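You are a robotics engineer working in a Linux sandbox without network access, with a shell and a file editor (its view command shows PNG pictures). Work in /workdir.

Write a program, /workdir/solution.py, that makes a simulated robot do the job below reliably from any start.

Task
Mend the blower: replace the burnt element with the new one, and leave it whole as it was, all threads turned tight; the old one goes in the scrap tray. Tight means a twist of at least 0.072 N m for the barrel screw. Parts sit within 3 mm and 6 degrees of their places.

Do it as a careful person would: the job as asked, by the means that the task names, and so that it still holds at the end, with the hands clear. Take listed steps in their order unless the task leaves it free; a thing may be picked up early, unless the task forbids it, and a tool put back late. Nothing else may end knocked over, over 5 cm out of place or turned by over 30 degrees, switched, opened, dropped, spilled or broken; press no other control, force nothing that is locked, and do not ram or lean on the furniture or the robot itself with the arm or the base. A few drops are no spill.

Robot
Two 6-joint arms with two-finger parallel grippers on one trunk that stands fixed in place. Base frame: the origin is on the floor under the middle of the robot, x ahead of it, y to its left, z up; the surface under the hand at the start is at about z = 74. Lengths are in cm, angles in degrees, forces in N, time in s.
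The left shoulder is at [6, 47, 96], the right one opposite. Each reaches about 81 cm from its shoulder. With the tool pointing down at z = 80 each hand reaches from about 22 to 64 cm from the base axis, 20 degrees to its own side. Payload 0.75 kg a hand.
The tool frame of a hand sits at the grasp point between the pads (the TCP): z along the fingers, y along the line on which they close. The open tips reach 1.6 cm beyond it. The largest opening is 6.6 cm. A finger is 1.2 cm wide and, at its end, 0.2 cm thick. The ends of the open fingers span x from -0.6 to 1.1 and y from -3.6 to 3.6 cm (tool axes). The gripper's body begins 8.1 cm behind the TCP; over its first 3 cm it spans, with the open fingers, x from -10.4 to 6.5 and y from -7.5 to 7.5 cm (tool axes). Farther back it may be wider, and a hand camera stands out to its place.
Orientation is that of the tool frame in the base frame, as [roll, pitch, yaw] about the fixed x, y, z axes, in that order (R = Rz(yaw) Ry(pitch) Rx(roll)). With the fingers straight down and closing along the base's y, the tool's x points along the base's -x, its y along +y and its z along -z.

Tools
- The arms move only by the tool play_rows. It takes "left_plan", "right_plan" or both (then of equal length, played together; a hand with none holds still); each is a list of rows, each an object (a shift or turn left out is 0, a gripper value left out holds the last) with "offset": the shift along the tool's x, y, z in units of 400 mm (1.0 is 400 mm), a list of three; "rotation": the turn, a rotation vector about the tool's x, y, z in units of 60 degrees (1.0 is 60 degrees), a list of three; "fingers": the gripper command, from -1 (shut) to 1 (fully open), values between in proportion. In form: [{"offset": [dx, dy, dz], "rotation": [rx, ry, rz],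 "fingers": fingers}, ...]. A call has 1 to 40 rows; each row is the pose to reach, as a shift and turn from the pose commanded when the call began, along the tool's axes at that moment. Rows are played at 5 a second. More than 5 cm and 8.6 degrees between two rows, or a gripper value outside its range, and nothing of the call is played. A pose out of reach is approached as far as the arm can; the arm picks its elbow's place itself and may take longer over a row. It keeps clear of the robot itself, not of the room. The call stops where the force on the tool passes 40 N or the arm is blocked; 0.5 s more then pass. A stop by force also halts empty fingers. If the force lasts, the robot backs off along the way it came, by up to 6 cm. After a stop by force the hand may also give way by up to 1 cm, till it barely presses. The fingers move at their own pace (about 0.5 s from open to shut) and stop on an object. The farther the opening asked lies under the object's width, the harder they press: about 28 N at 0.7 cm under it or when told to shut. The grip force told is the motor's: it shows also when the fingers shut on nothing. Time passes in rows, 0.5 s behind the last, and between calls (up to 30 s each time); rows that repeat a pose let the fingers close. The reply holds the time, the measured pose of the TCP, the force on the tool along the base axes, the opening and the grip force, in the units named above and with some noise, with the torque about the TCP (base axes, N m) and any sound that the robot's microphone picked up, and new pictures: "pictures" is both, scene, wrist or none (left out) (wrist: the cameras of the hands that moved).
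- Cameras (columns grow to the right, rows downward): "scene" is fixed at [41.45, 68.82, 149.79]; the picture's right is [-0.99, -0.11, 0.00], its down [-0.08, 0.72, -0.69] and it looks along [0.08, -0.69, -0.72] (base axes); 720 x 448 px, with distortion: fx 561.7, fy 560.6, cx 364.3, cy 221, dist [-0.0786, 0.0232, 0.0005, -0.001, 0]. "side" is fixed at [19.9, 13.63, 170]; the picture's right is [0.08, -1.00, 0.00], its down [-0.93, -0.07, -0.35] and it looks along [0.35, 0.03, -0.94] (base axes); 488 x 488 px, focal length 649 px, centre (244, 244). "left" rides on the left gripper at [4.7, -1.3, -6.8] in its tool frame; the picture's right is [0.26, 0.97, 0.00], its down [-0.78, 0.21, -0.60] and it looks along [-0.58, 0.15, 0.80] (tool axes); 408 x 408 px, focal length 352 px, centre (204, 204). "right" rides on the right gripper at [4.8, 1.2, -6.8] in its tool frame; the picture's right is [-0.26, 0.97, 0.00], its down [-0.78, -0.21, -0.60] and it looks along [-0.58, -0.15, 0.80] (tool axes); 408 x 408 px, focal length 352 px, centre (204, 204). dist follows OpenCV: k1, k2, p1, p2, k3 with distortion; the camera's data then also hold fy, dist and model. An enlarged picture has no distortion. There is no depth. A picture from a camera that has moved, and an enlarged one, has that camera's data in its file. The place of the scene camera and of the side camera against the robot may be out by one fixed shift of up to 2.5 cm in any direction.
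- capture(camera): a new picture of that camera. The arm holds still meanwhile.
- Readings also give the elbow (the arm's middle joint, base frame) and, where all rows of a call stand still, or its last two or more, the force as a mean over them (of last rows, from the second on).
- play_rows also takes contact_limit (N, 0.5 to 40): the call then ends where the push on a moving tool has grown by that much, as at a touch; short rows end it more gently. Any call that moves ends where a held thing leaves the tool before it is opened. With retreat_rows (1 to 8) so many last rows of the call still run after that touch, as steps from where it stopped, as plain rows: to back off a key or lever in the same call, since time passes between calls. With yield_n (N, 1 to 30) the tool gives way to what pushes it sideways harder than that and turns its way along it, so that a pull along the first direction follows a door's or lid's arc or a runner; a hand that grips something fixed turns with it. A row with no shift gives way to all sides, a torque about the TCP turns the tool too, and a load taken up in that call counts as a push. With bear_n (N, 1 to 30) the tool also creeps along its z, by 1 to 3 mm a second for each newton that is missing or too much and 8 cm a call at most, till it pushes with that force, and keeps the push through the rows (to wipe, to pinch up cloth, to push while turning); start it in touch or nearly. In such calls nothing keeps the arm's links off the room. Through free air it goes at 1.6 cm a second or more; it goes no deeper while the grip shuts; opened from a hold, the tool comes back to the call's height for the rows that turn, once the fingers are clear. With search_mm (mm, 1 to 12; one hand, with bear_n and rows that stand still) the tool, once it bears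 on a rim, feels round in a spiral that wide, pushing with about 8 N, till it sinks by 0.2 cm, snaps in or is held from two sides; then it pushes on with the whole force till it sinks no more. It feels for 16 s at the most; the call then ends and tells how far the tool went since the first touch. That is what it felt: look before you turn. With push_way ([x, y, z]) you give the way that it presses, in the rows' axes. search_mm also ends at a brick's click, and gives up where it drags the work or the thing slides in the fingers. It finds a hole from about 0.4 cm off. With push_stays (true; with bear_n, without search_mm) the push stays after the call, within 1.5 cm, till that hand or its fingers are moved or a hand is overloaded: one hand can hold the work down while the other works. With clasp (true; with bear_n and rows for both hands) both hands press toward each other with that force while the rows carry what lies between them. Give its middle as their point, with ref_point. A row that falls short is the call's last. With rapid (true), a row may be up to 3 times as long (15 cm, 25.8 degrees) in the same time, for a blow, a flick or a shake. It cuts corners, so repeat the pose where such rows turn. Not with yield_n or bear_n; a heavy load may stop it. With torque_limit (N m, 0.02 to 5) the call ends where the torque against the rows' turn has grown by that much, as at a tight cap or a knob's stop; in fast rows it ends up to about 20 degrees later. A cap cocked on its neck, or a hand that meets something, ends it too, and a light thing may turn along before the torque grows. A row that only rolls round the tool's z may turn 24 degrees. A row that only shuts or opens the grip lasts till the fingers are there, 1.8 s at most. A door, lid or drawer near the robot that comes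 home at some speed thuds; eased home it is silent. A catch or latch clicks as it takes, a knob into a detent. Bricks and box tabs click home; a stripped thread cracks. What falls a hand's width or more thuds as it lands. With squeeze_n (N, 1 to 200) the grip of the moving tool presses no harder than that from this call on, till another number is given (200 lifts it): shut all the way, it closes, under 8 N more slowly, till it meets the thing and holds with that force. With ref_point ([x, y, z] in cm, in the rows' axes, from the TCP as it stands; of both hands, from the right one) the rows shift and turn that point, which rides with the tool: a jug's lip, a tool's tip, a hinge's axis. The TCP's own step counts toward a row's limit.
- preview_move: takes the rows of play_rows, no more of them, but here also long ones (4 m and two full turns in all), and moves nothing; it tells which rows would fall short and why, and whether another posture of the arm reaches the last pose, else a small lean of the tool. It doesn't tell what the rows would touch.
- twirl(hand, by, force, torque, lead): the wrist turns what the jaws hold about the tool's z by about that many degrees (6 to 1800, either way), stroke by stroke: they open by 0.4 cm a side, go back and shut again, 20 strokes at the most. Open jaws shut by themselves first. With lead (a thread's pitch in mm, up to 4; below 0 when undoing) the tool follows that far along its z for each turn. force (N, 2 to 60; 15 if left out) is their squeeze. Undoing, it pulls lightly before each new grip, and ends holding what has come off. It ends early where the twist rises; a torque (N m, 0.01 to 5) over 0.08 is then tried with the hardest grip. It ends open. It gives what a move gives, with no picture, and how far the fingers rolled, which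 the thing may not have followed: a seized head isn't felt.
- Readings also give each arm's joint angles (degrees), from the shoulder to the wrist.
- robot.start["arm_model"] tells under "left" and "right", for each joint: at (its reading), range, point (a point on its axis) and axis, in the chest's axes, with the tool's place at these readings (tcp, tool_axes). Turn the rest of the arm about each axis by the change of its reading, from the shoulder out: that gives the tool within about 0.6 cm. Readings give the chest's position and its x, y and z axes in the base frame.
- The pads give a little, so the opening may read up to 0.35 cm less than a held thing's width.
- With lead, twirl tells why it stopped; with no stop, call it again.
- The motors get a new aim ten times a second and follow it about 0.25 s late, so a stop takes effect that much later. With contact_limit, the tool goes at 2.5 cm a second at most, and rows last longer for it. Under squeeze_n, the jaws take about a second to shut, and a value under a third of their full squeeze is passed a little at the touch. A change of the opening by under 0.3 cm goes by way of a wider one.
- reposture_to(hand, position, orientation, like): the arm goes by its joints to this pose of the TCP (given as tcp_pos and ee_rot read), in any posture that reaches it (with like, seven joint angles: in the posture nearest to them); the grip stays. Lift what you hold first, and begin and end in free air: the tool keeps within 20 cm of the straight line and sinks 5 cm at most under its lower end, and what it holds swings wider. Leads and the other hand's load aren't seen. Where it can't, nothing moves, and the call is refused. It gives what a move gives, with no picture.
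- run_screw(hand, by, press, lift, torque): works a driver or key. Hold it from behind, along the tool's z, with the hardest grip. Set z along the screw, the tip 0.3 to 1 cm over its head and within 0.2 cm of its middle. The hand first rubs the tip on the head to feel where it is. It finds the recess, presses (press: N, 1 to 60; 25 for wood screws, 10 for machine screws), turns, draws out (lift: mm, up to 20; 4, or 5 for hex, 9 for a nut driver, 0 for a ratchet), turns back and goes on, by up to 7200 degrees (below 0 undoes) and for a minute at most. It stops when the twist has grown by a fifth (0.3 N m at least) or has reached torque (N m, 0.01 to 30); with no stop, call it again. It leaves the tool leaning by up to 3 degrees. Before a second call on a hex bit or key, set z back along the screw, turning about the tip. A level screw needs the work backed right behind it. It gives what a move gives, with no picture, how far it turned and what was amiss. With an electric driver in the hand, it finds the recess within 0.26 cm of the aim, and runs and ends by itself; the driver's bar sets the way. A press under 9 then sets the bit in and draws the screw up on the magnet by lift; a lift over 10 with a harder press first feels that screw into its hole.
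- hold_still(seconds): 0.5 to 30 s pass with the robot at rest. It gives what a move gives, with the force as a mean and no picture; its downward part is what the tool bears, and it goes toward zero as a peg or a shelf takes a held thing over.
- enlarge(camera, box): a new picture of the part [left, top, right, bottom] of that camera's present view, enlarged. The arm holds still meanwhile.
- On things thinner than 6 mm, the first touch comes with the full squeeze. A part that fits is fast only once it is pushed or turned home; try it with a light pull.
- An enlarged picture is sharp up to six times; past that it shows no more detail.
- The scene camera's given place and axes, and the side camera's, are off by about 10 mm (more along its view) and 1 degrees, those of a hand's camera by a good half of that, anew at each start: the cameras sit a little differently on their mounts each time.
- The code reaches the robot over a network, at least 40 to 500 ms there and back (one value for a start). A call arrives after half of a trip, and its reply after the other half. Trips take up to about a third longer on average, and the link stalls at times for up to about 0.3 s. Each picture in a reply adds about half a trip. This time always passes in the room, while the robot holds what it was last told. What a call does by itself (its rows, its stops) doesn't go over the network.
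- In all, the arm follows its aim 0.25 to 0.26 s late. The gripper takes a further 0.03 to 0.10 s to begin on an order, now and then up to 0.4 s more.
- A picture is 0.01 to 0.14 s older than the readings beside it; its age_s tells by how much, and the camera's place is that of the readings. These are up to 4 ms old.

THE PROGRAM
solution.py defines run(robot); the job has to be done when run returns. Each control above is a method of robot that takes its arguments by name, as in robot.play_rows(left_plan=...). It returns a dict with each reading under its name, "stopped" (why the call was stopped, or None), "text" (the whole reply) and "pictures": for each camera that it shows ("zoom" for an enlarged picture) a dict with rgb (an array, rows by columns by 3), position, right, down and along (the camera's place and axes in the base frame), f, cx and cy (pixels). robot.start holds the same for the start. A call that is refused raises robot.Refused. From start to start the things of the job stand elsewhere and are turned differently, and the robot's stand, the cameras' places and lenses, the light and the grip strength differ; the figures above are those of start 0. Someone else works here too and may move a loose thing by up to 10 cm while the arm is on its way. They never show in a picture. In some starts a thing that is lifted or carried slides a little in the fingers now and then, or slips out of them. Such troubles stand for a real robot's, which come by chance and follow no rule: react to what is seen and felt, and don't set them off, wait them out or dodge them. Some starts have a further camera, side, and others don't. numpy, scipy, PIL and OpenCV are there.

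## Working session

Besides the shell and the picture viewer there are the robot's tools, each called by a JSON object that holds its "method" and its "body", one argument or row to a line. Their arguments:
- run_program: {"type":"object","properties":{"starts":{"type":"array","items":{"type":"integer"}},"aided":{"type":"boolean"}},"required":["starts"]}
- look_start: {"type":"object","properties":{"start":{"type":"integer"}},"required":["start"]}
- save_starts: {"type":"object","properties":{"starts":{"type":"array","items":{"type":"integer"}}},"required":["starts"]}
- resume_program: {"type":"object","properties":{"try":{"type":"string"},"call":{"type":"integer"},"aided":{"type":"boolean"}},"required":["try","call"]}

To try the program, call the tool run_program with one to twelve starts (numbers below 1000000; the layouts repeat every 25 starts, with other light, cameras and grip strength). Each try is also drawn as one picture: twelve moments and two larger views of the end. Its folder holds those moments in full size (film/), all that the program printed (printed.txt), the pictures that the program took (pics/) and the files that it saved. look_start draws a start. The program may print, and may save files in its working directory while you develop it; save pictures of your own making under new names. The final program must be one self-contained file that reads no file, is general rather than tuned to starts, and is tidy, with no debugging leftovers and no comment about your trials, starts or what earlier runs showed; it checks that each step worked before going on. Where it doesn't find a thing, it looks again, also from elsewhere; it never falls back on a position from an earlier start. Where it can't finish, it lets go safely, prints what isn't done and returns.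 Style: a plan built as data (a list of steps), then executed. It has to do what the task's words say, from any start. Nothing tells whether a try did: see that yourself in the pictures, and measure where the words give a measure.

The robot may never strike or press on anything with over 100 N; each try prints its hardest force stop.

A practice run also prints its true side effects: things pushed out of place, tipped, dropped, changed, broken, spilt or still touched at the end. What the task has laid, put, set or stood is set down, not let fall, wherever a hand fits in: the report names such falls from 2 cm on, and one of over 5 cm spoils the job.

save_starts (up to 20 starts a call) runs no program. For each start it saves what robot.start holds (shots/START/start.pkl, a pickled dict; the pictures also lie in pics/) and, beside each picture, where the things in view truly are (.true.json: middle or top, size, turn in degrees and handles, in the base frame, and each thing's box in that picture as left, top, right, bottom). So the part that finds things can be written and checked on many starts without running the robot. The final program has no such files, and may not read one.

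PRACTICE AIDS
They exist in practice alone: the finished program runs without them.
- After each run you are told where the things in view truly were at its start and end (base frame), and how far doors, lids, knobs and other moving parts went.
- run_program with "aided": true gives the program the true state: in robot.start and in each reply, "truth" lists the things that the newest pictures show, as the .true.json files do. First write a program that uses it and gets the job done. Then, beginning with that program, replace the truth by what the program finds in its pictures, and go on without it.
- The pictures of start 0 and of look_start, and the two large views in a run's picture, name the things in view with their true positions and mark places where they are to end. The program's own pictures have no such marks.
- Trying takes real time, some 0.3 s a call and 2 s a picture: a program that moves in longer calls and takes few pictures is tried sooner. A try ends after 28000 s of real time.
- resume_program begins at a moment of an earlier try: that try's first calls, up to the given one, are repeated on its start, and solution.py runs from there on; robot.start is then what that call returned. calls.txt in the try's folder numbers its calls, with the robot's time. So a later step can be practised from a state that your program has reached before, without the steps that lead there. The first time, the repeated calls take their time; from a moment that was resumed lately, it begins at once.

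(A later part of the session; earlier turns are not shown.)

```bash
cd /workdir && cat dev/src/i_hands.py
```

```text
# ---------------------------------------------------------------- handling

# How far above its foot a thing is gripped from behind and from the side,
# the opening that the jaws then read, and how hard they squeeze.
Hold = collections.namedtuple("Hold", "behind beside width squeeze")
HOLDS = {"nozzle": Hold(2.55, 1.3, 3.15, 200), "guard": Hold(5.0, 4.2, 4.35, 20), "barrel": Hold(6.2, 2.8, 3.2, 15),
         "sleeve": Hold(4.2, 0.9, 2.75, 4), "burnt element": Hold(3.9, 0.75, 2.15, 25),
         "new element": Hold(3.9, 0.75, 2.15, 25), "driver": Hold(12.85, 10.9, 2.4, 200)}
IN_JAWS = vec(0.1, 0.04, 0.1, 0.7, 1.5, 0.7)
SLID = vec(0.5, 0.05, 0.7, 1, 9, 1)


class Hands(Eyes):
    """Picks things up, passes them from hand to hand and sets them down.

    The left hand holds things from behind, along their axis; the right one from the side.
    """

    def __init__(self, robot):
        super().__init__(robot)
        self.taken_from = {}

    def aim(self, thing, base, p, R, point=ORIGIN):
        """What gives a held thing this pose on a base: a place, the tool's axes, and the tool's point for it."""
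        at, axes = self.world.relative(base, None)
        return at + axes @ (p + R @ point), axes @ R @ thing.R.T, thing.p + thing.R @ point

    @staticmethod
    def grip_point(thing):
        """The point of a held thing's axis that is nearest to the TCP, in the thing's frame."""
        return Z * (-thing.p @ thing.R[:, 2])

    def back_off(self, arm):
        """Draws a hand back along its fingers until it is clear of everything."""
        room, (p, R) = Room(self.world, arm), arm.pose()
        for distance in range(16):
            goal = p - distance * R[:, 2]
            if min(room.clearance(goal, R), room.height(goal, R)) > 1.3:
                break
        if distance:
            arm.move(goal - 0.5 * R[:, 2], R, step=1.5)

    def close_in(self, arm, grip, look, back, aside=0):
        """Brings the open jaws to a grip from this far back, and to the camera's side; looks on the way."""
        p, R = grip()
        self.travel(arm, p + R @ vec(aside, 0, -back), R)
        for rest in (2.5, 0):
            look(rest)
            p, R = grip()
            arm.go(p - rest * R[:, 2], R, within=0.1, step=2)
        look(None)
        arm.settle(*grip(), within=0.07)

    def shut(self, arm, thing):
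        """Shuts the jaws on a thing, which from then on rides with the hand."""
        hold = HOLDS[thing.name]
        p, R = self.world.relative(thing, arm)
        arm.set_fingers(0, 6, squeeze_n=hold.squeeze)
        if abs(arm.gap - hold.width) > 0.45:
            arm.set_fingers(hold.width + 1.5)
            raise Trouble(f"the jaws missed the {thing.name}")
        point = Z * (-p @ R[:, 2])
        centred = swing(R[:, 2], R[:, 2] * (1, 0, 1)) @ R
        self.world.put(thing, arm, (p + R @ point) * (1, 0, 1) - centred @ point, centred, IN_JAWS, point)

    @staticmethod
    def is_gripped(thing):
        return thing.parent.gap > HOLDS[thing.name].width - 0.7

    def regard(self, thing, spread=IN_JAWS):
        """Learns how a held thing sits in the jaws."""
        arm = thing.parent
        if not self.is_gripped(thing):
            self.lose(thing, "has left the jaws")
        self.view = self.world.snap(arm)
        for play in (spread, SLID, 2 * SLID):
            self.world.loosen(thing, play, self.grip_point(thing))
            if (self.world.observe(arm, self.view, thing, WELL_SEEN) or 0) >= WELL_SEEN:
                return
        raise Trouble(f"the {thing.name} does not show in the jaws")

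    def release(self, thing, base, p, R, spread):
        """Opens the jaws on a thing that now rests on a base, and takes the hand away."""
        arm = thing.parent
        arm.set_fingers(arm.OPENING if abs(thing.R[2, 2]) > 0.8 else arm.gap + 1.2, 3)
        self.world.put(thing, base, p, R, spread, thing.model.middle)
        self.back_off(arm)

    def grip_from_above(self, thing, look):
        """The left hand grips a standing thing."""
        arm, world, height = self.left, self.world, HOLDS[thing.name].behind
        camera = heading(bearing(arm.chain.shoulder - world.place_of(thing)))
        if thing.name == "barrel":
            camera = along(world.relative(thing, None)[1][:, 0], camera)

        def grip():
            p, R = world.relative(thing, None)
            return p + R[:, 2] * height, frame(-R[:, 2], camera)

        arm.set_fingers(arm.OPENING)
        self.close_in(arm, grip, look, thing.model.top - height + 6, 5)
        self.shut(arm, thing)

    def pick_standing(self, thing):
        self.stand_by(self.right)
        self.grip_from_above(thing, lambda rest: self.check_on(self.left, thing, SHIFTED * (1 if rest else 0.2)))
        self.back_off(self.left)
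        self.regard(thing)

    def grip_from_side(self, room, thing, height, way):
        """The grip on a lying thing with the fingertips just off the mat, the camera toward its foot or top."""
        p, R = self.world.relative(thing, None)
        point = p + R[:, 2] * height
        axes = room.arm.leaned(point, frame(R[:, 2] * R[2, 2] - Z, -way * R[:, 2]), ORIGIN)
        return point + axes[:, 2] * min(room.height(point, axes) - 0.15, 0) / -axes[2, 2], axes

    def pick_lying(self, thing):
        """Picks a thing up from the side: if it can be done, so that it is ready to be handed over."""
        world, hold, choices = self.world, HOLDS[thing.name], []
        opening = hold.width + 1.6
        if thing.name == "new element":
            self.find_pins(thing)
        for arm in world.arms:
            room = Room(world, arm, opening, but=(thing, self.other(arm)))
            for height, way in itertools.product(hold.beside + vec(0, 1.9, 3.4), (1, -1)):
                p, R = self.grip_from_side(room, thing, height, way)
                q, lean = arm.joints_for(p, R), angle_between(R[:, 2], -Z)
                if q is not None and abs(q[5]) < 165 and lean < 40:
                    ready = arm is self.right and way == 1 and height == hold.beside and lean < 11
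                    merit = 10 * room.clearance(p, R, 0.5) + 2 * ready - 0.1 * lean - 0.1 * abs(height - thing.model.top / 2)
                    choices.append((merit, room, height, way))
        if not choices:
            raise Trouble(f"the {thing.name} is out of reach")
        _, room, height, way = max(choices, key=lambda choice: choice[0])
        arm = room.arm
        self.stand_by(self.other(arm))
        arm.set_fingers(arm.OPENING)

        def look(rest):
            self.check_on(arm, thing, SHIFTED * (1 if rest else 0.2))
            if rest == 0:
                arm.set_fingers(opening)

        self.close_in(arm, lambda: self.grip_from_side(room, thing, height, way), look, 11)
        rested = world.relative(thing, self.board)
        self.shut(arm, thing)
        self.taken_from.setdefault(thing.name, rested)
        p, R = arm.pose()
        arm.move(p + 2.5 * Z, R, step=1)
        self.regard(thing)

    def lowered(self, room, thing, p, R, floor):
        """The aim at which a held thing, or else a fingertip, meets the floor."""
        at, axes, about = self.aim(thing, self.board, p, R, thing.model.middle)
        axes = room.arm.leaned(at, axes, about)
        return at + Z * (floor - room.height(at - axes @ about, axes)), axes, about

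    def set_down(self, thing, p, R, floor=0.0, look=()):
        """Sets a held thing down in this pose on the board; returns with the hand clear of it."""
        arm, world = thing.parent, self.world
        for height in (6, 1.5):
            at, axes, about = self.lowered(Room(world, arm), thing, p, R, floor)
            (self.travel if height > 2 else Arm.go)(arm, at + height * Z, axes, about)
            self.regard(thing)
            for other in (self.blower, self.board):
                world.observe(arm, self.view, other)
            for other in look:
                world.loosen(other, SHIFTED, other.model.middle)
                if (world.observe(arm, self.view, other) or 0) < 0.4:
                    self.lose(other, "is not where it was")
        room = Room(world, arm, arm.gap + 1.2)
        at, axes, about = self.lowered(room, thing, p, R, floor)
        arm.go(at + 0.5 * Z, axes, about, within=0.1, step=1)
        arm.nudge(at + 0.1 * Z, axes, about)
        arm.nudge(at - 0.25 * Z, axes, about, free=False)
        here, turned = world.relative(thing, self.board)
        middle = here + turned @ thing.model.middle
        rested = swing(turned[:, 2], R[:, 2]) @ turned
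        middle[2] = (p + R @ thing.model.middle)[2]
        self.release(thing, self.board, middle - rested @ thing.model.middle, rested, (0.2, 0.2, 0.03, 0.3, 0.3, 2))

    def free_spots(self, arm, thing, merit):
        """Places on the mat, best first: clear of other things, and as the merit of their true place says."""
        room = Room(self.world, arm, but=self.world.arms)
        spots = np.array([(x, y, 0) for x in range(-14, 12, 2) for y in range(-36, 37, 2)], float)
        p, R = self.world.relative(self.board, None)
        places = spots @ R.T + p
        return spots[np.argsort([-merit(place, free) for place, free in zip(places, room.others.query(places + Z)[0])])]

    def park(self, thing):
        """Stands the thing in the left hand on a free place of the mat, turned as it is."""
        shoulder = self.left.chain.shoulder
        spot = self.free_spots(self.left, thing, lambda place, free: min(free, 10)
                               - 0.03 * max(abs(norm((place - shoulder)[:2]) - 41) - 6, 0) ** 2 + 0.02 * place[1])[0]
        R = self.world.relative(thing, self.board)[1]
        self.set_down(thing, spot, swing(R[:, 2], Z) @ R)

    def lay_down(self, thing, spots, floor, suits=lambda p, R: True, look=()):
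        """Lays a thing that is held from the side at the first of these spots where the hand fits."""
        arm, world = thing.parent, self.world
        room = Room(world, arm, arm.gap + 1.2, but=(self.other(arm), *look))
        height, lying_axes = RESTS[thing.name][0]
        up = bearing(-thing.R[2])
        for spot in spots:
            choices = []
            for yaw in range(0, 360, 15):
                R = turn(Z * yaw) @ lying_axes @ turn(-Z * up)
                p = spot + (floor + height) * Z - R @ thing.model.middle
                at, axes, about = self.lowered(room, thing, p, R, floor)
                q = arm.joints_for(at - axes @ about, axes)
                slope = abs(np.degrees(np.arcsin((axes @ thing.R)[2, 2])))
                if q is not None and abs(q[5]) < 150 and slope < 7 and suits(p, R):
                    choices.append((room.clearance(at - axes @ about, axes, 1.5) - 0.002 * abs(q[5]) - 0.03 * slope, p, R))
            merit, p, R = max(choices, key=lambda choice: choice[0], default=(0, None, None))
            if merit > 0.9:
                return self.set_down(thing, p, R, floor, look)
        raise Trouble(f"there is no place to lay the {thing.name}")

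    def lay_handily(self, thing):
        """Lays a thing down where the right hand can pick it up well."""
        arm, right = thing.parent, self.right.chain.shoulder
        self.stand_by(self.other(arm))

        def merit(place, free):
            return (min(free, 5) - 0.4 * max(norm((place - right)[:2]) - 56, 0)
                    - 0.2 * max(norm((place - arm.chain.shoulder)[:2]) - 56, 0))

        def suits(p, R):
            at, axes = self.world.relative(self.board, None)
            return angle_between(-axes @ R[:, 2], (right - at - axes @ p) * (1, 1, 0)) < 125

        self.lay_down(thing, self.free_spots(arm, thing, merit)[:40], 0, suits)

    def meeting(self, thing):
        """The pose in which the holder offers a thing: upright, over the mat, where both hands have room."""
        world, left, right, hold = self.world, self.left, self.right, HOLDS[thing.name]
        holder, best = thing.parent, (-np.inf, None)
        rooms = {arm: Room(world, arm, but=world.arms) for arm in world.arms}
        for x, y in itertools.product((-13, -9, -5), range(-32, 1, 3)):
            spot = world.place_of(self.board, vec(x, y, 15))
            axis = unit(Z + 0.2 * heading(bearing(left.chain.shoulder - spot)))
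            ahead = heading(bearing(spot - right.chain.shoulder))
            ahead = ahead - Z * (ahead @ axis) / axis[2]
            across = along(np.cross(axis, ahead), left.chain.shoulder - spot)
            poses = {right: (spot, frame(ahead, -axis)), left: (spot + (hold.behind - hold.beside) * axis, frame(-axis, across))}
            ends = [(arm, p - back * R[:, 2], R) for arm, (p, R) in poses.items()
                    for back in (0, 7 if arm is right else thing.model.top - hold.behind + 5)]
            if all(arm.joints_for(p, R) is not None for arm, p, R in ends):
                merit = (min(rooms[arm].clearance(p, R, 5) for arm, p, R in ends)
                         - 0.1 * norm(spot - left.chain.shoulder) + 0.03 * x)
                best = max(best, (merit, (spot, poses[holder][1])), key=lambda choice: choice[0])
        if best[1] is None:
            raise Trouble("there is no place for the hands to meet")
        spot, R = best[1]
        return spot, R @ swing(thing.R[:, 2], -X if holder is right else -Z), thing.p + thing.R[:, 2] * hold.beside

    def hand_over(self, thing):
        """Passes a thing to the other hand, whose fingers close crosswise to those that hold it."""
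        world, hold, giver = self.world, HOLDS[thing.name], thing.parent
        taker = self.other(giver)
        self.stand_by(taker)
        taker.set_fingers(taker.OPENING)
        self.travel(giver, *self.meeting(thing))
        self.regard(thing)

        def grip():
            (p, R), axes = world.relative(thing, None), giver.pose()[1]
            if taker is self.left:
                return p + R[:, 2] * hold.behind, frame(-R[:, 2], along(axes[:, 1], taker.chain.shoulder - p))
            ahead = frame(R[:, 2], along(axes[:, 1], p - taker.chain.shoulder))[:, 0]
            return p + R[:, 2] * hold.beside - 0.4 * ahead, frame(ahead, -R[:, 2])

        def look(rest):
            if self.see(taker, giver, thing) < WELL_SEEN:
                raise Trouble(f"the {taker.side} camera does not show the {thing.name}")
            if not rest:
                self.see(giver, thing, taker)

        self.close_in(taker, grip, look, thing.model.top - hold.behind + 5 if taker is self.left else 7)
        self.shut(taker, thing)
        giver.set_fingers(giver.OPENING, 3)
        self.back_off(giver)
        self.regard(thing)
        self.stand_by(giver)

    def is_held_well(self, thing):
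        """Whether a thing sits in its hand as that hand is meant to hold it."""
        hold, (x, _, _) = HOLDS[thing.name], thing.p
        if thing.parent is self.right:
            return angle_between(thing.R[:, 2], -X) < 14 and abs(self.grip_point(thing)[2] - hold.beside) < 0.5
        return (angle_between(thing.R[:, 2], -Z) < 9 and abs(self.grip_point(thing)[2] - hold.behind) < 1
                and (thing.name != "driver" or abs(x) < 0.45))

    def locate(self, thing):
        """Finds a thing that is lost. A part of the stack may have fallen onto its seat."""
        if thing.name in SEATS:
            self.check_blower()
            thing.model = MODELS[thing.name]
            self.world.put(thing, self.blower, SEATS[thing.name] * Z, UPRIGHT, (0.05, 0.05, 0.2, 1, 1, 3))
            if self.see(self.left, thing, around=self.world.place_of(thing, thing.model.middle), width=14) > 0.7:
                return
            thing.p = None
        self.seek(thing)

    def fetch(self, thing, arm):
        """Gets a thing from wherever it is: into the left hand from behind, or the right one from the side."""
        for _ in range(9):
            if thing.p is None:
                self.locate(thing)
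            elif thing.parent is self.blower:
                self.pull_off(thing)
            elif thing.parent is self.board:
                (self.pick_standing if thing.R[2, 2] > 0.9 else self.pick_lying)(thing)
            elif self.is_held_well(thing):
                if thing.parent is arm:
                    return
                self.hand_over(thing)
            elif angle_between(thing.R[:, 2], -Z) > 45:
                self.lay_handily(thing)
            elif RESTS[thing.name][0][1][2, 2] > 0.9:
                self.park(thing)
            else:
                self.hand_over(thing)
        raise Trouble(f"the {thing.name} cannot be gripped well")
```

```bash
cd /workdir && cat dev/src/j_job.py; cat solution.py; cat dev/drive.py dev/dbg.py; ls dev
```

```text
# ---------------------------------------------------------------- the job

# For each part: the height of its foot where it meets what it goes onto, and whether it snaps in.
Fit = collections.namedtuple("Fit", "entry snaps")
FITS = {"new element": Fit(0.9, True), "sleeve": Fit(5.2, False), "barrel": Fit(6.8, False),
        "guard": Fit(4.8, False), "nozzle": Fit(7.5, True)}
NUDGED = vec(0.06, 0.06, 0.005, 0.02, 0.02, 0.6)
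SEATED = vec(0.03, 0.03, 0.03, 0.3, 0.3, 0.7)
# The height of the bit in a tight screw, how far a screw rises until it is free, and one swing of the wrist.
BIT_HEIGHT, THREAD, STROKE = 0.68, 0.47, 270
TIGHT_TORQUE = 0.18
UNDO_SCREWS = [("undo", 0), ("undo", 1), ("put_back", "driver")]


class Job(Hands):
    """The steps of the repair. Each may be called again after it has failed."""

    def stack(self):
        return [self.world[name] for name in SEATS if self.world[name].parent is self.blower]

    def stack_height(self):
        return max([part.p[2] + part.model.top for part in self.stack()], default=0)

    def height_of(self, thing):
        return self.world.relative(thing, self.blower)[0][2]

    def look_at_blower(self, thing=None, around=None, width=None):
        """The left camera learns where the blower is, and then this thing; returns how much of it was found."""
        self.world.loosen(self.blower, NUDGED)
        if self.see(self.left, self.blower, around=around, width=width) < 0.4:
            self.world.loosen(self.blower, 10 * NUDGED)
            self.world.observe(self.left, self.view, self.blower)
        for other in (self.board, *self.stack()[-1:]):
            if other is not thing:
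                self.world.observe(self.left, self.view, other)
        return thing and self.world.observe(self.left, self.view, thing) or 0

    def gauge(self, thing, spread=IN_JAWS):
        """Learns how the held part stands to the blower; returns the height of its foot."""
        self.regard(thing, spread)
        self.look_at_blower(thing)
        return self.height_of(thing)

    def pull_off(self, thing):
        """Grips the outermost part and draws it straight up until it is free."""
        def look(_):
            if self.look_at_blower(thing) < WELL_SEEN:
                raise Trouble(f"the {thing.name} does not show on the blower")

        arm, rested = self.left, (thing.p, thing.R)
        self.stand_by(self.right)
        self.grip_from_above(thing, look)
        p, R = arm.pose()
        for _ in range(5):
            if arm.pose()[0][2] < p[2] + 0.7:
                arm.push(0.5 * Z)
        if self.gauge(thing, IN_JAWS * (1, 1, 5, 1, 1, 1)) < SEATS[thing.name] + 0.4:
            self.release(thing, self.blower, *rested, SEATED)
            raise Trouble(f"the {thing.name} does not come off", UNDO_SCREWS if thing.name == "barrel" else ())
        arm.move(p + (self.stack_height() - SEATS[thing.name] + 2.2) * Z, R, step=0.9)
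        self.regard(thing)

    def wrist_for(self, thing, p, R):
        """The angle of the last joint at which the held thing has this pose on the board."""
        at, axes, _ = self.aim(thing, self.board, p, R)
        return wrap(bearing(axes[:, 0]) - bearing(thing.parent.chain.shoulder - at))

    def either_way(self, thing, p, yaw):
        """Of two turns of the held thing, half a turn apart, the one that is easier for the wrist."""
        return min((turn(Z * yaw), turn(Z * (yaw + 180))), key=lambda R: abs(self.wrist_for(thing, p, R)))

    def take_off(self, name):
        """Takes a part off and stands it aside; the barrel on the bar, which leaves room for its screws."""
        thing = self.world[name]
        if thing.p is None:
            self.locate(thing)
        if thing.parent is self.blower:
            self.pull_off(thing)
        if thing.parent is self.left and name == "barrel":
            self.set_down(thing, BAR_TOP, self.either_way(thing, BAR_TOP, 90), floor=BAR_TOP[2])
        elif thing.parent is self.left:
            self.park(thing)

    def scrap(self, name):
        thing, tray, world = self.world[name], self.world["tray"], self.world
        self.fetch(thing, self.right)
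        if tray.p is None:
            self.seek(tray)
            self.stand_by(self.left)
        self.face(self.right, world.place_of(tray), 30)
        self.check_on(self.right, tray)
        self.lay_down(thing, [tray.p * (1, 1, 0)], TRAY_FLOOR, look=(tray,))
        self.face(self.right, world.place_of(tray), 22, 0, 15)
        self.see(self.right, tray)
        self.stand_by(self.right)

    def steer(self, thing, R, height, how, offset=ORIGIN, **options):
        """Brings the foot of the held part to this height over the plate."""
        how(self.left, *self.aim(thing, self.blower, offset + height * Z, R), **options)

    def start_on(self, thing, R):
        """Gets the held part started on what it goes onto; where it catches, tries a little to the side."""
        entry, clear = FITS[thing.name].entry, self.stack_height()
        self.steer(thing, R, clear + 3, self.travel)
        for height in (clear + 1.5, entry + 0.4):
            self.gauge(thing)
            self.steer(thing, R, height, Arm.go, within=0.1, step=1.2)
        for offset in (ORIGIN, ORIGIN, *(0.09 * heading(angle) for angle in range(0, 360, 60))):
            self.steer(thing, R, entry + 0.3, Arm.settle, offset)
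            self.gauge(thing, IN_JAWS / 2)
            self.steer(thing, R, entry + 0.3, Arm.settle, offset, within=0.04)
            self.steer(thing, R, entry, Arm.nudge, offset)
            self.steer(thing, R, entry - 0.5, Arm.nudge, offset, free=False)
            if self.gauge(thing, IN_JAWS * (1, 1, 3, 1, 1, 1)) < entry - 0.25:
                return
        raise Trouble(f"the {thing.name} does not go on")

    def is_fast(self):
        """Presses the held part harder until it snaps in; if it is silent, tries it with a light pull."""
        for _ in range(3):
            if not self.link.heard("snap"):
                self.left.push(-0.3 * Z)
        return self.link.heard("snap") or self.left.push(0.1 * Z) + self.left.push(0.35 * Z) < 0.15

    def put_on(self, name):
        thing, seat = self.world[name], SEATS[name]
        self.fetch(thing, self.left)
        R = self.either_way(thing, ORIGIN, 0) if name == "new element" else UPRIGHT
        self.link.sounds.clear()
        self.start_on(thing, R)
        if self.height_of(thing) > seat + 1.5:
            self.steer(thing, R, seat + 1.2, Arm.move, step=0.7)
            self.gauge(thing)
            self.steer(thing, R, seat + 1.1, Arm.settle, within=0.05)
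            self.steer(thing, R, seat + 0.5, Arm.nudge)
        for height in (seat, seat - 0.3):
            self.steer(thing, R, height, Arm.nudge, free=False)
        if not (self.is_fast() if FITS[name].snaps else self.gauge(thing, IN_JAWS * (1, 1, 3, 1, 1, 1)) < seat + 0.2):
            raise Trouble(f"the {name} does not go home")
        self.release(thing, self.blower, seat * Z, R, SEATED)
        if self.look_at_blower(thing) < WELL_SEEN:
            self.lose(thing, "does not show on its seat")

    def put_back(self, name):
        thing = self.world[name]
        self.fetch(thing, self.right)
        p, R = self.taken_from[name]
        self.set_down(thing, p, R @ turn(-Z * bearing(-thing.R[2])) @ turn(Z * bearing(R[2])))
        self.stand_by(self.right)

    def steer_bit(self, screw, height, how, **options):
        """Brings the driver's tip to this height over the plate, in line with a screw."""
        place = self.world.place_of(self.blower, SCREW_HOLES[screw] + height * Z)
        how(self.left, place, frame(-Z, self.left.pose()[1][:, 0]), self.world["driver"].p, **options)

    def carry_bit(self, place):
        self.travel(self.left, place, downward(bearing(self.left.chain.shoulder - place)), self.world["driver"].p)

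    def sight_tip(self):
        """Learns just where the driver's tip is, with the plain mat behind it."""
        driver, arm = self.world["driver"], self.left
        spot = self.free_spots(arm, driver, lambda place, free: min(free, 8) - 0.05 * norm(place - arm.chain.shoulder))[0]
        self.carry_bit(self.world.place_of(self.board, spot + 8 * Z))
        self.regard(driver, IN_JAWS * (1, 1, 1, 1, 1, 6))
        for play in (IN_JAWS / 2, 2 * IN_JAWS):
            self.world.loosen(driver, play, self.grip_point(driver))
            if self.see(arm, driver, around=self.world.place_of(driver), width=4.5) > 0.65:
                return
        raise Trouble("the driver's tip does not show")

    def bring_bit(self, screw):
        """Takes the driver's tip to just over a screw."""
        driver = self.world["driver"]
        for _ in range(3):
            self.fetch(driver, self.left)
            self.sight_tip()
            if self.is_held_well(driver):
                break
        self.carry_bit(self.world.place_of(self.blower, SCREW_HOLES[screw] + 10 * Z))
        for height in (5, 2):
            self.look_at_blower()
            self.steer_bit(screw, height, Arm.go, step=2)

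    def set_bit(self, screw, seat, press):
        """Presses the bit into a screw's head; where it slides off to one side, sets it anew."""
        driver = self.world["driver"]
        for attempt in range(3):
            if attempt:
                self.lift_bit(screw)
            self.steer_bit(screw, seat + 0.65, Arm.settle)
            self.world.loosen(driver, IN_JAWS / 8, self.grip_point(driver))
            if self.look_at_blower(driver, around=self.world.place_of(driver), width=7) < WELL_SEEN:
                raise Trouble("the driver's tip does not show over the screw")
            self.steer_bit(screw, seat + 0.6, Arm.settle, within=0.07)
            self.steer_bit(screw, seat + 0.2, Arm.nudge)
            self.steer_bit(screw, seat - press, Arm.nudge, free=False)
            miss = self.world.relative(driver, self.blower)[0] - SCREW_HOLES[screw] - seat * Z
            if miss[2] < 0.2 or norm(miss[:2]) < 0.15:
                return

    def lift_bit(self, screw):
        arm, driver = self.left, self.world["driver"]
        height = self.height_of(driver)
        arm.nudge(arm.point(driver.p) + 0.8 * Z, arm.pose()[1], driver.p)
        if self.height_of(driver) < height + 0.55:
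            self.steer_bit(screw, height + 0.8, Arm.nudge)

    def stroke(self, screw, way, seat, press, limit):
        """One swing of the wrist with the bit in a screw. Returns whether it met the torque, and the bit's height."""
        arm = self.left
        arm.roll(arm.q[5] - way * STROKE / 2)
        self.set_bit(screw, seat, press)
        resists = arm.roll(way * STROKE, torque_limit=limit)
        resists = resists and arm.roll(way * min(40, 170 - abs(arm.q[5])), 8, torque_limit=limit)
        height = self.height_of(self.world["driver"])
        self.lift_bit(screw)
        return resists, height

    def undo(self, screw):
        """Turns a screw back until it has risen by its thread and rises no more."""
        self.bring_bit(screw)
        heights = [BIT_HEIGHT]
        for count in range(18):
            heights.append(self.stroke(screw, -1, min(heights[-2:]), 0.45 if count < 2 else 0.15, 0.35)[1])
            if count >= 9 and np.ptp(heights[-3:]) < 0.07 and min(heights[-3:]) > min(heights) + 0.7 * THREAD:
                return self.steer_bit(screw, 10, Arm.move)
        raise Trouble(f"screw {screw + 1} does not come free")

    def tighten(self, screw):
        """Turns a screw in until it has sunk by its thread and resists with the torque."""
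        self.bring_bit(screw)
        heights = [BIT_HEIGHT + THREAD]
        for _ in range(18):
            resists, height = self.stroke(screw, 1, min(heights[-2:]), 0.4, TIGHT_TORQUE)
            heights.append(height)
            if resists and height < np.median(sorted(heights)[-3:]) - 0.6 * THREAD or resists and height < BIT_HEIGHT + 0.1:
                return self.steer_bit(screw, 10, Arm.move)
        raise Trouble(f"screw {screw + 1} does not get tight")

    def clear_hands(self):
        for arm in self.world.arms:
            self.back_off(arm)
            self.stand_by(arm)

    def recover(self):
        """After a setback: notes what has left the jaws, gets the hands clear and looks at the blower again."""
        self.link.call("hold_still", seconds=1)
        for arm in self.world.arms:
            thing = self.held_by(arm)
            if thing is not None and not self.is_gripped(thing):
                self.forget(thing)
            if self.held_by(arm) is None:
                arm.set_fingers(arm.gap + 1.2)
            self.back_off(arm)
        self.world.doubt_arms()
        if self.blower.p is not None:
            self.check_blower()

    def put_away(self, side):
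        """Sets down whatever a hand still holds."""
        thing = self.held_by(getattr(self, side))
        if thing is not None and thing.parent is self.left and angle_between(thing.R[:, 2], -Z) < 45:
            (self.park if RESTS[thing.name][0][1][2, 2] > 0.9 else self.hand_over)(thing)
        if thing is not None and isinstance(thing.parent, Arm):
            self.lay_handily(thing)

    def attempt(self, action, *arguments):
        """Does a step, and returns the trouble if there was one."""
        try:
            getattr(self, action)(*arguments)
        except Trouble as trouble:
            return trouble
        return None


PLAN = [
    ("survey",),
    ("take_off", "nozzle"),
    ("take_off", "guard"),
    *UNDO_SCREWS,
    ("take_off", "barrel"),
    ("take_off", "sleeve"),
    ("scrap", "burnt element"),
    ("put_on", "new element"),
    ("put_on", "sleeve"),
    ("put_on", "barrel"),
    ("tighten", 0),
    ("tighten", 1),
    ("put_back", "driver"),
    ("put_on", "guard"),
    ("put_on", "nozzle"),
    ("clear_hands",),
]
RETREAT = [("put_away", "left"), ("put_away", "right"), ("clear_hands",)]
MOST_SETBACKS = 4


def describe(step):
    return " ".join(map(str, step)).replace("_", " ")


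def execute(job, plan):
    """Works through a plan; a step that fails is tried again. Returns the steps that are not done."""
    steps, setbacks = collections.deque(plan), collections.Counter()
    while steps:
        step = steps[0]
        trouble = job.attempt(*step)
        if trouble is None:
            steps.popleft()
            continue
        print(f"Setback in '{describe(step)}': {trouble}")
        setbacks[step] += 1
        job.attempt("recover")
        if setbacks[step] > MOST_SETBACKS:
            break
        steps.extendleft(reversed(trouble.first))
    return steps


def run(robot):
    job = Job(robot)
    left_over = execute(job, PLAN)
    if left_over:
        for step in RETREAT:
            execute(job, [step])
        print("Not done:", "; ".join(map(describe, left_over)))
    else:
        print("The blower is mended.")
exec(open('/workdir/dev/S.py').read()); exec(open('/workdir/dev/dbg.py').read()); exec(open('/workdir/dev/drive.py').read())
CFG=json.load(open('/workdir/dev/cfg.json'))
globals().update(CFG.get('set',{}))
class Done(Exception): pass
_attempt=Job.attempt; NEXT=[0]; T0=time.time()
def attempt(self,action,*args):
    step=(action,*args); k=NEXT[0]; own=k<len(PLAN) and PLAN[k]==step
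    if own and k>=CFG.get('end',99): raise Done
    print('STEP',k if own else '-',action,*args,'call',CALLS[0],'t',self.link.readings['time'],'real',round(time.time()-T0),flush=True)
    r=_attempt(self,action,*args)
    if r is None and own: NEXT[0]+=1
    dump(self,'c%d.pkl'%CALLS[0],step=NEXT[0],trouble=r is not None)
    open('states.txt','a').write('%s %s c%d.pkl\n'%(self.link.readings['time'],','.join(map(str,self.link.readings['left_tcp_pos'])),CALLS[0]))
    if r is not None:
        import traceback; print('   at',' > '.join('%s:%d'%(f.name,f.lineno) for f in traceback.extract_tb(r.__traceback__)[1:] if f.name!='g'),'call',CALLS[0])
    elif TRUTH and args and args[0] in TN: compare(self,'blower',args[0])
    if r is not None and CFG.get('halt'): print('TROUBLE',r); raise Done
    return r
Job.attempt=attempt
_run=run
def run(robot):
    VERB[0]=CFG.get('verb',1); print('wall',time.strftime('%H:%M:%S')); job=None
    try:
        if robot.start['time']==0: return _run(robot)
        if 'state' in CFG: name=glob.glob('/workdir/runs/'+CFG['state'])[0]
        else:
            key='%s %s '%(robot.start['time'],','.join(map(str,robot.start['left_tcp_pos'])))
            name=[os.path.dirname(f)+'/'+l.split()[2] for f in sorted(glob.glob('/workdir/runs/*/states.txt')) for l in open(f) if l.startswith(key)][-1]
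        S=pickle.load(open(name,'rb')); job=restore(Job,robot,name); NEXT[0]=CFG.get('step',S.get('step')); print('resumed',name)
        if CFG.get('exp'):
            exec(open('/workdir/dev/'+CFG['exp']).read(),globals()); return experiment(job)
        if S.get('trouble'): job.attempt('recover')
        print('LEFT',list(execute(job,PLAN[NEXT[0]:])))
    except Done: pass
    finally:
        savelog(); print('END call',CALLS[0],'real',round(time.time()-T0),'wall',time.strftime('%H:%M:%S'),'cpu',round(time.process_time()),'cwd',os.getcwd(),'MB',__import__('resource').getrusage(0).ru_maxrss//1024,{k:np.round(v).tolist() for k,v in SPENT.items()})
# development hooks: logging of observations, truth comparison, state pickles
import json,os
NPIC=[0]; SPENT={}; LOG=[]; CALLS=[0]; VERB=[1]; TRUTH={}
_call=Link.call
def call(self,name,**kw):
    t0=time.time(); s0=self.readings['time']; r=_call(self,name,**kw); CALLS[0]+=1; NPIC[0]+=name in('capture','enlarge'); e=SPENT.setdefault(name,[0,0,0]); e[0]+=1; e[1]+=time.time()-t0; e[2]+=self.readings['time']-s0
    for t in r.get('truth',[]):
        if 'centre' in t: TRUTH[t['name']]=dict(t,call=CALLS[0])
    if r.get('stopped') and VERB[0]: print('      ! call',CALLS[0],r['stopped'][:90])
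    h=[l for l in r.get('text','').split('\n') if 'heard' in l]
    if h and VERB[0]: print('      ~ call',CALLS[0],h)
    return r
Link.call=call
_obs=World.observe
def observe(self,arm,view,item,*a,**k):
    p0,R0=self.seen_from(arm,item)
    f=_obs(self,arm,view,item,*a,**k); p,R=self.seen_from(arm,item)
    name=item.side+' hand' if isinstance(item,Arm) else item.name
    if not getattr(view,'logged',0):
        view.logged=1; LOG.append(dict(view=dict(k=NPIC[0],f=view.f,cx=view.centre[0]+.5,cy=view.centre[1]+.5),call=CALLS[0],arm=arm.side,gap=arm.gap,items=[]))
    LOG[-1]['items'].append((name,p0,R0,p,R,f))
    LOG[-1]['all']={t.name:self.seen_from(arm,t) for t in self.things.values() if t.p is not None}
    LOG[-1]['sketch']=[t.name for t in self.things.values() if t.model is not MODELS[t.name]]
    LOG[-1]['hands']=[(h.gap,*self.seen_from(arm,h)) for h in self.arms]
    if VERB[0]>1 and f is not None: print('      obs',CALLS[0],arm.side[0],name,'%.2f'%f,'d',R.T@(p-p0),R.T@rotvec(R@R0.T))
    return f
World.observe=observe
def savelog(name='log.pkl'):
    for e in LOG: e['view'].update(back=e['view']['k']-NPIC[0]-1,dir=os.getcwd())
    pickle.dump(LOG,open(name,'wb'))
def dump(job,name,**more):
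    w=job.world; w.catch_up(); ref=lambda x:None if x is None else ('arm',x.side) if isinstance(x,Arm) else ('thing',x.name)
    S=dict(more,time=job.link.readings['time'],tcp=job.link.readings['left_tcp_pos'],calls=CALLS[0],spread=w.spread,arms={a.side:(a.errors,a.play_state,w.joints[a],w.mounts[a]) for a in w.arms},
       things={t.name:(ref(t.parent),t.p,t.R) for t in w.things.values()},model=job.link.robot.start['arm_model'],sketch=[t.name for t in w.things.values() if t.model is not MODELS[t.name]],
       notes={k:v for k,v in vars(job).items() if isinstance(v,(dict,list,float,int,np.ndarray))})
    pickle.dump(S,open(name,'wb'))
def restore(cls,robot,name):
    S=pickle.load(open(name,'rb')); robot.start['arm_model']=S['model']; robot.start['pictures']=START['pictures']
    job=cls(robot); w=job.world; CALLS[0]=S['calls']; w.spread=S['spread']
    for a in w.arms: a.errors,a.play_state,w.joints[a],w.mounts[a]=S['arms'][a.side]
    for n,(par,p,R) in S['things'].items():
        t=w[n]; t.p,t.R=p,R; t.parent=None if par is None else w[par[1]] if par[0]=='thing' else getattr(w,par[1])
    for n in S.get('sketch',[]): w[n].model=SKETCHES[n]
    n=S['notes']; job.last_seen.update(n.pop('last_seen')); vars(job).update(n); return job
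TN={'new element':('new element',vec(0,0,2.15)),'burnt element':('burnt element',vec(0,0,2.15)),'tray':('scrap tray',vec(0,0,1.4)),'driver':('cross screwdriver',vec(0,0,10.2)),
    'nozzle':('nozzle',vec(0,0,2.2)),'guard':('heat guard',vec(0,0,2.9)),'barrel':('steel barrel',vec(0,0,3.75)),'sleeve':('sleeve',vec(0,0,2.9)),'blower':('hand blower',vec(3.75,0,-4.55))}
def compare(job,*names):
    w=job.world; out=[]
    for n in names:
        T=[t for k,t in TRUTH.items() if TN[n][0] in k and ('hand blower'!=TN[n][0] or 'board' not in k)]
        if w[n].p is None or not T: out.append(n+' ?'); continue
        t=T[0]; p,R=w.relative(w[n],None)
        out.append('%s err%s tilt %.1f/%s yaw %.0f/%s%s'%(n,p+R@TN[n][1]-t['centre'],angle_between(R[:,2],Z),t['tilt'],bearing(R[:,0]) if R[2,2]>.7 else bearing(R[:,2]),t['yaw'],'' if t['call']==CALLS[0] else ' (old %d)'%(CALLS[0]-t['call'])))
    print('   =',CALLS[0],'; '.join(out))
_shut=Hands.shut
def shut(self,arm,thing):
    p,R=self.world.relative(thing,arm); sf=arm.set_fingers; gaps=[]
    arm.set_fingers=lambda *a,**k:(sf(*a,**k),gaps.append(arm.gap))[0]
    try: _shut(self,arm,thing)
    finally:
        del arm.set_fingers
        h=-p@R[:,2]
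        if VERB[0]: print('   shut',CALLS[0],arm.side,thing.name,'gap',gaps[:1],'h %.2f'%h,'off',p+R[:,2]*h,'axis',R[:,2])
Hands.shut=shut

def _tr(name,part='centre'): return [t[part] for k,t in TRUTH.items() if name in k]
_stroke=Job.stroke
def stroke(self,screw,way,seat,press,limit):
    c=CALLS[0]; r=_stroke(self,screw,way,seat,press,limit)
    if VERB[0]: print('   stroke',CALLS[0],'n',CALLS[0]-c,screw,way,r[0],'h %.2f'%r[1],'tip',self.world['driver'].p,'M',MOM[0],[c[2] for c in _tr('barrel screw')])
    return r
Job.stroke=stroke
MOM=[0]
_lift=Job.lift_bit
def lift_bit(self,screw):
    MOM[0]=(self.left.read('moment')[2],round(self.left.q[5]),np.round(self.world.relative(self.world['driver'],self.blower)[0]-SCREW_HOLES[screw],2).tolist()); _lift(self,screw)
Job.lift_bit=lift_bit
_set=Job.set_bit
def set_bit(self,screw,seat,press):
    _set(self,screw,seat,press)
    if VERB[0]: print('   set',self.world.relative(self.world['driver'],self.blower)[0]-SCREW_HOLES[screw]-seat*Z,end='')
Job.set_bit=set_bit
_gauge=Job.gauge
def gauge(self,thing,*a):
    h=_gauge(self,thing,*a); p,R=self.world.relative(thing,self.blower)
    if VERB[0]: print('   gauge',CALLS[0],thing.name,p,rotvec(R),'fit',' '.join('%s%.0f'%(i[0][:3],100*i[5]) for i in LOG[-1]['items'] if i[5] is not None),'F',self.left.read('wrist_force'))
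    return h
Job.gauge=gauge
def traced(cls,name):
    f=getattr(cls,name)
    def g(self,*a,**k):
        if VERB[0]: print('  >',CALLS[0],name,*[x.name for x in a if isinstance(x,Thing)],flush=True)
        return f(self,*a,**k)
    setattr(cls,name,g)
for _n in 'seek locate pick_lying pick_standing lay_handily hand_over park pull_off sight_tip check_blower is_fast'.split(): traced(Job,_n)
S.py
__pycache__
cfg.json
dbg.py
drive.py
drv1.pkl
drv2.pkl
drv3.pkl
exp.py
exp_fingers.py
fails.py
fake.py
fing.pkl
fit1.py
fric.py
inner0.pkl
inner1.pkl
kin0.py
lib0.py
m1.py
mont.py
outer0.pkl
outer1.pkl
outer2.pkl
play.py
pm.py
q1.py
q2.py
q3.py
rect.py
refit.py
sfm.py
show.py
src
src_bak1
t2.py
t_drv.py
t_drv2.py
t_drv3.py
t_el.py
t_find.py
t_fing.py
t_hand.py
t_inner.py
t_inner2.py
t_outer.py
t_outer2.py
tips.py
tune.py
```

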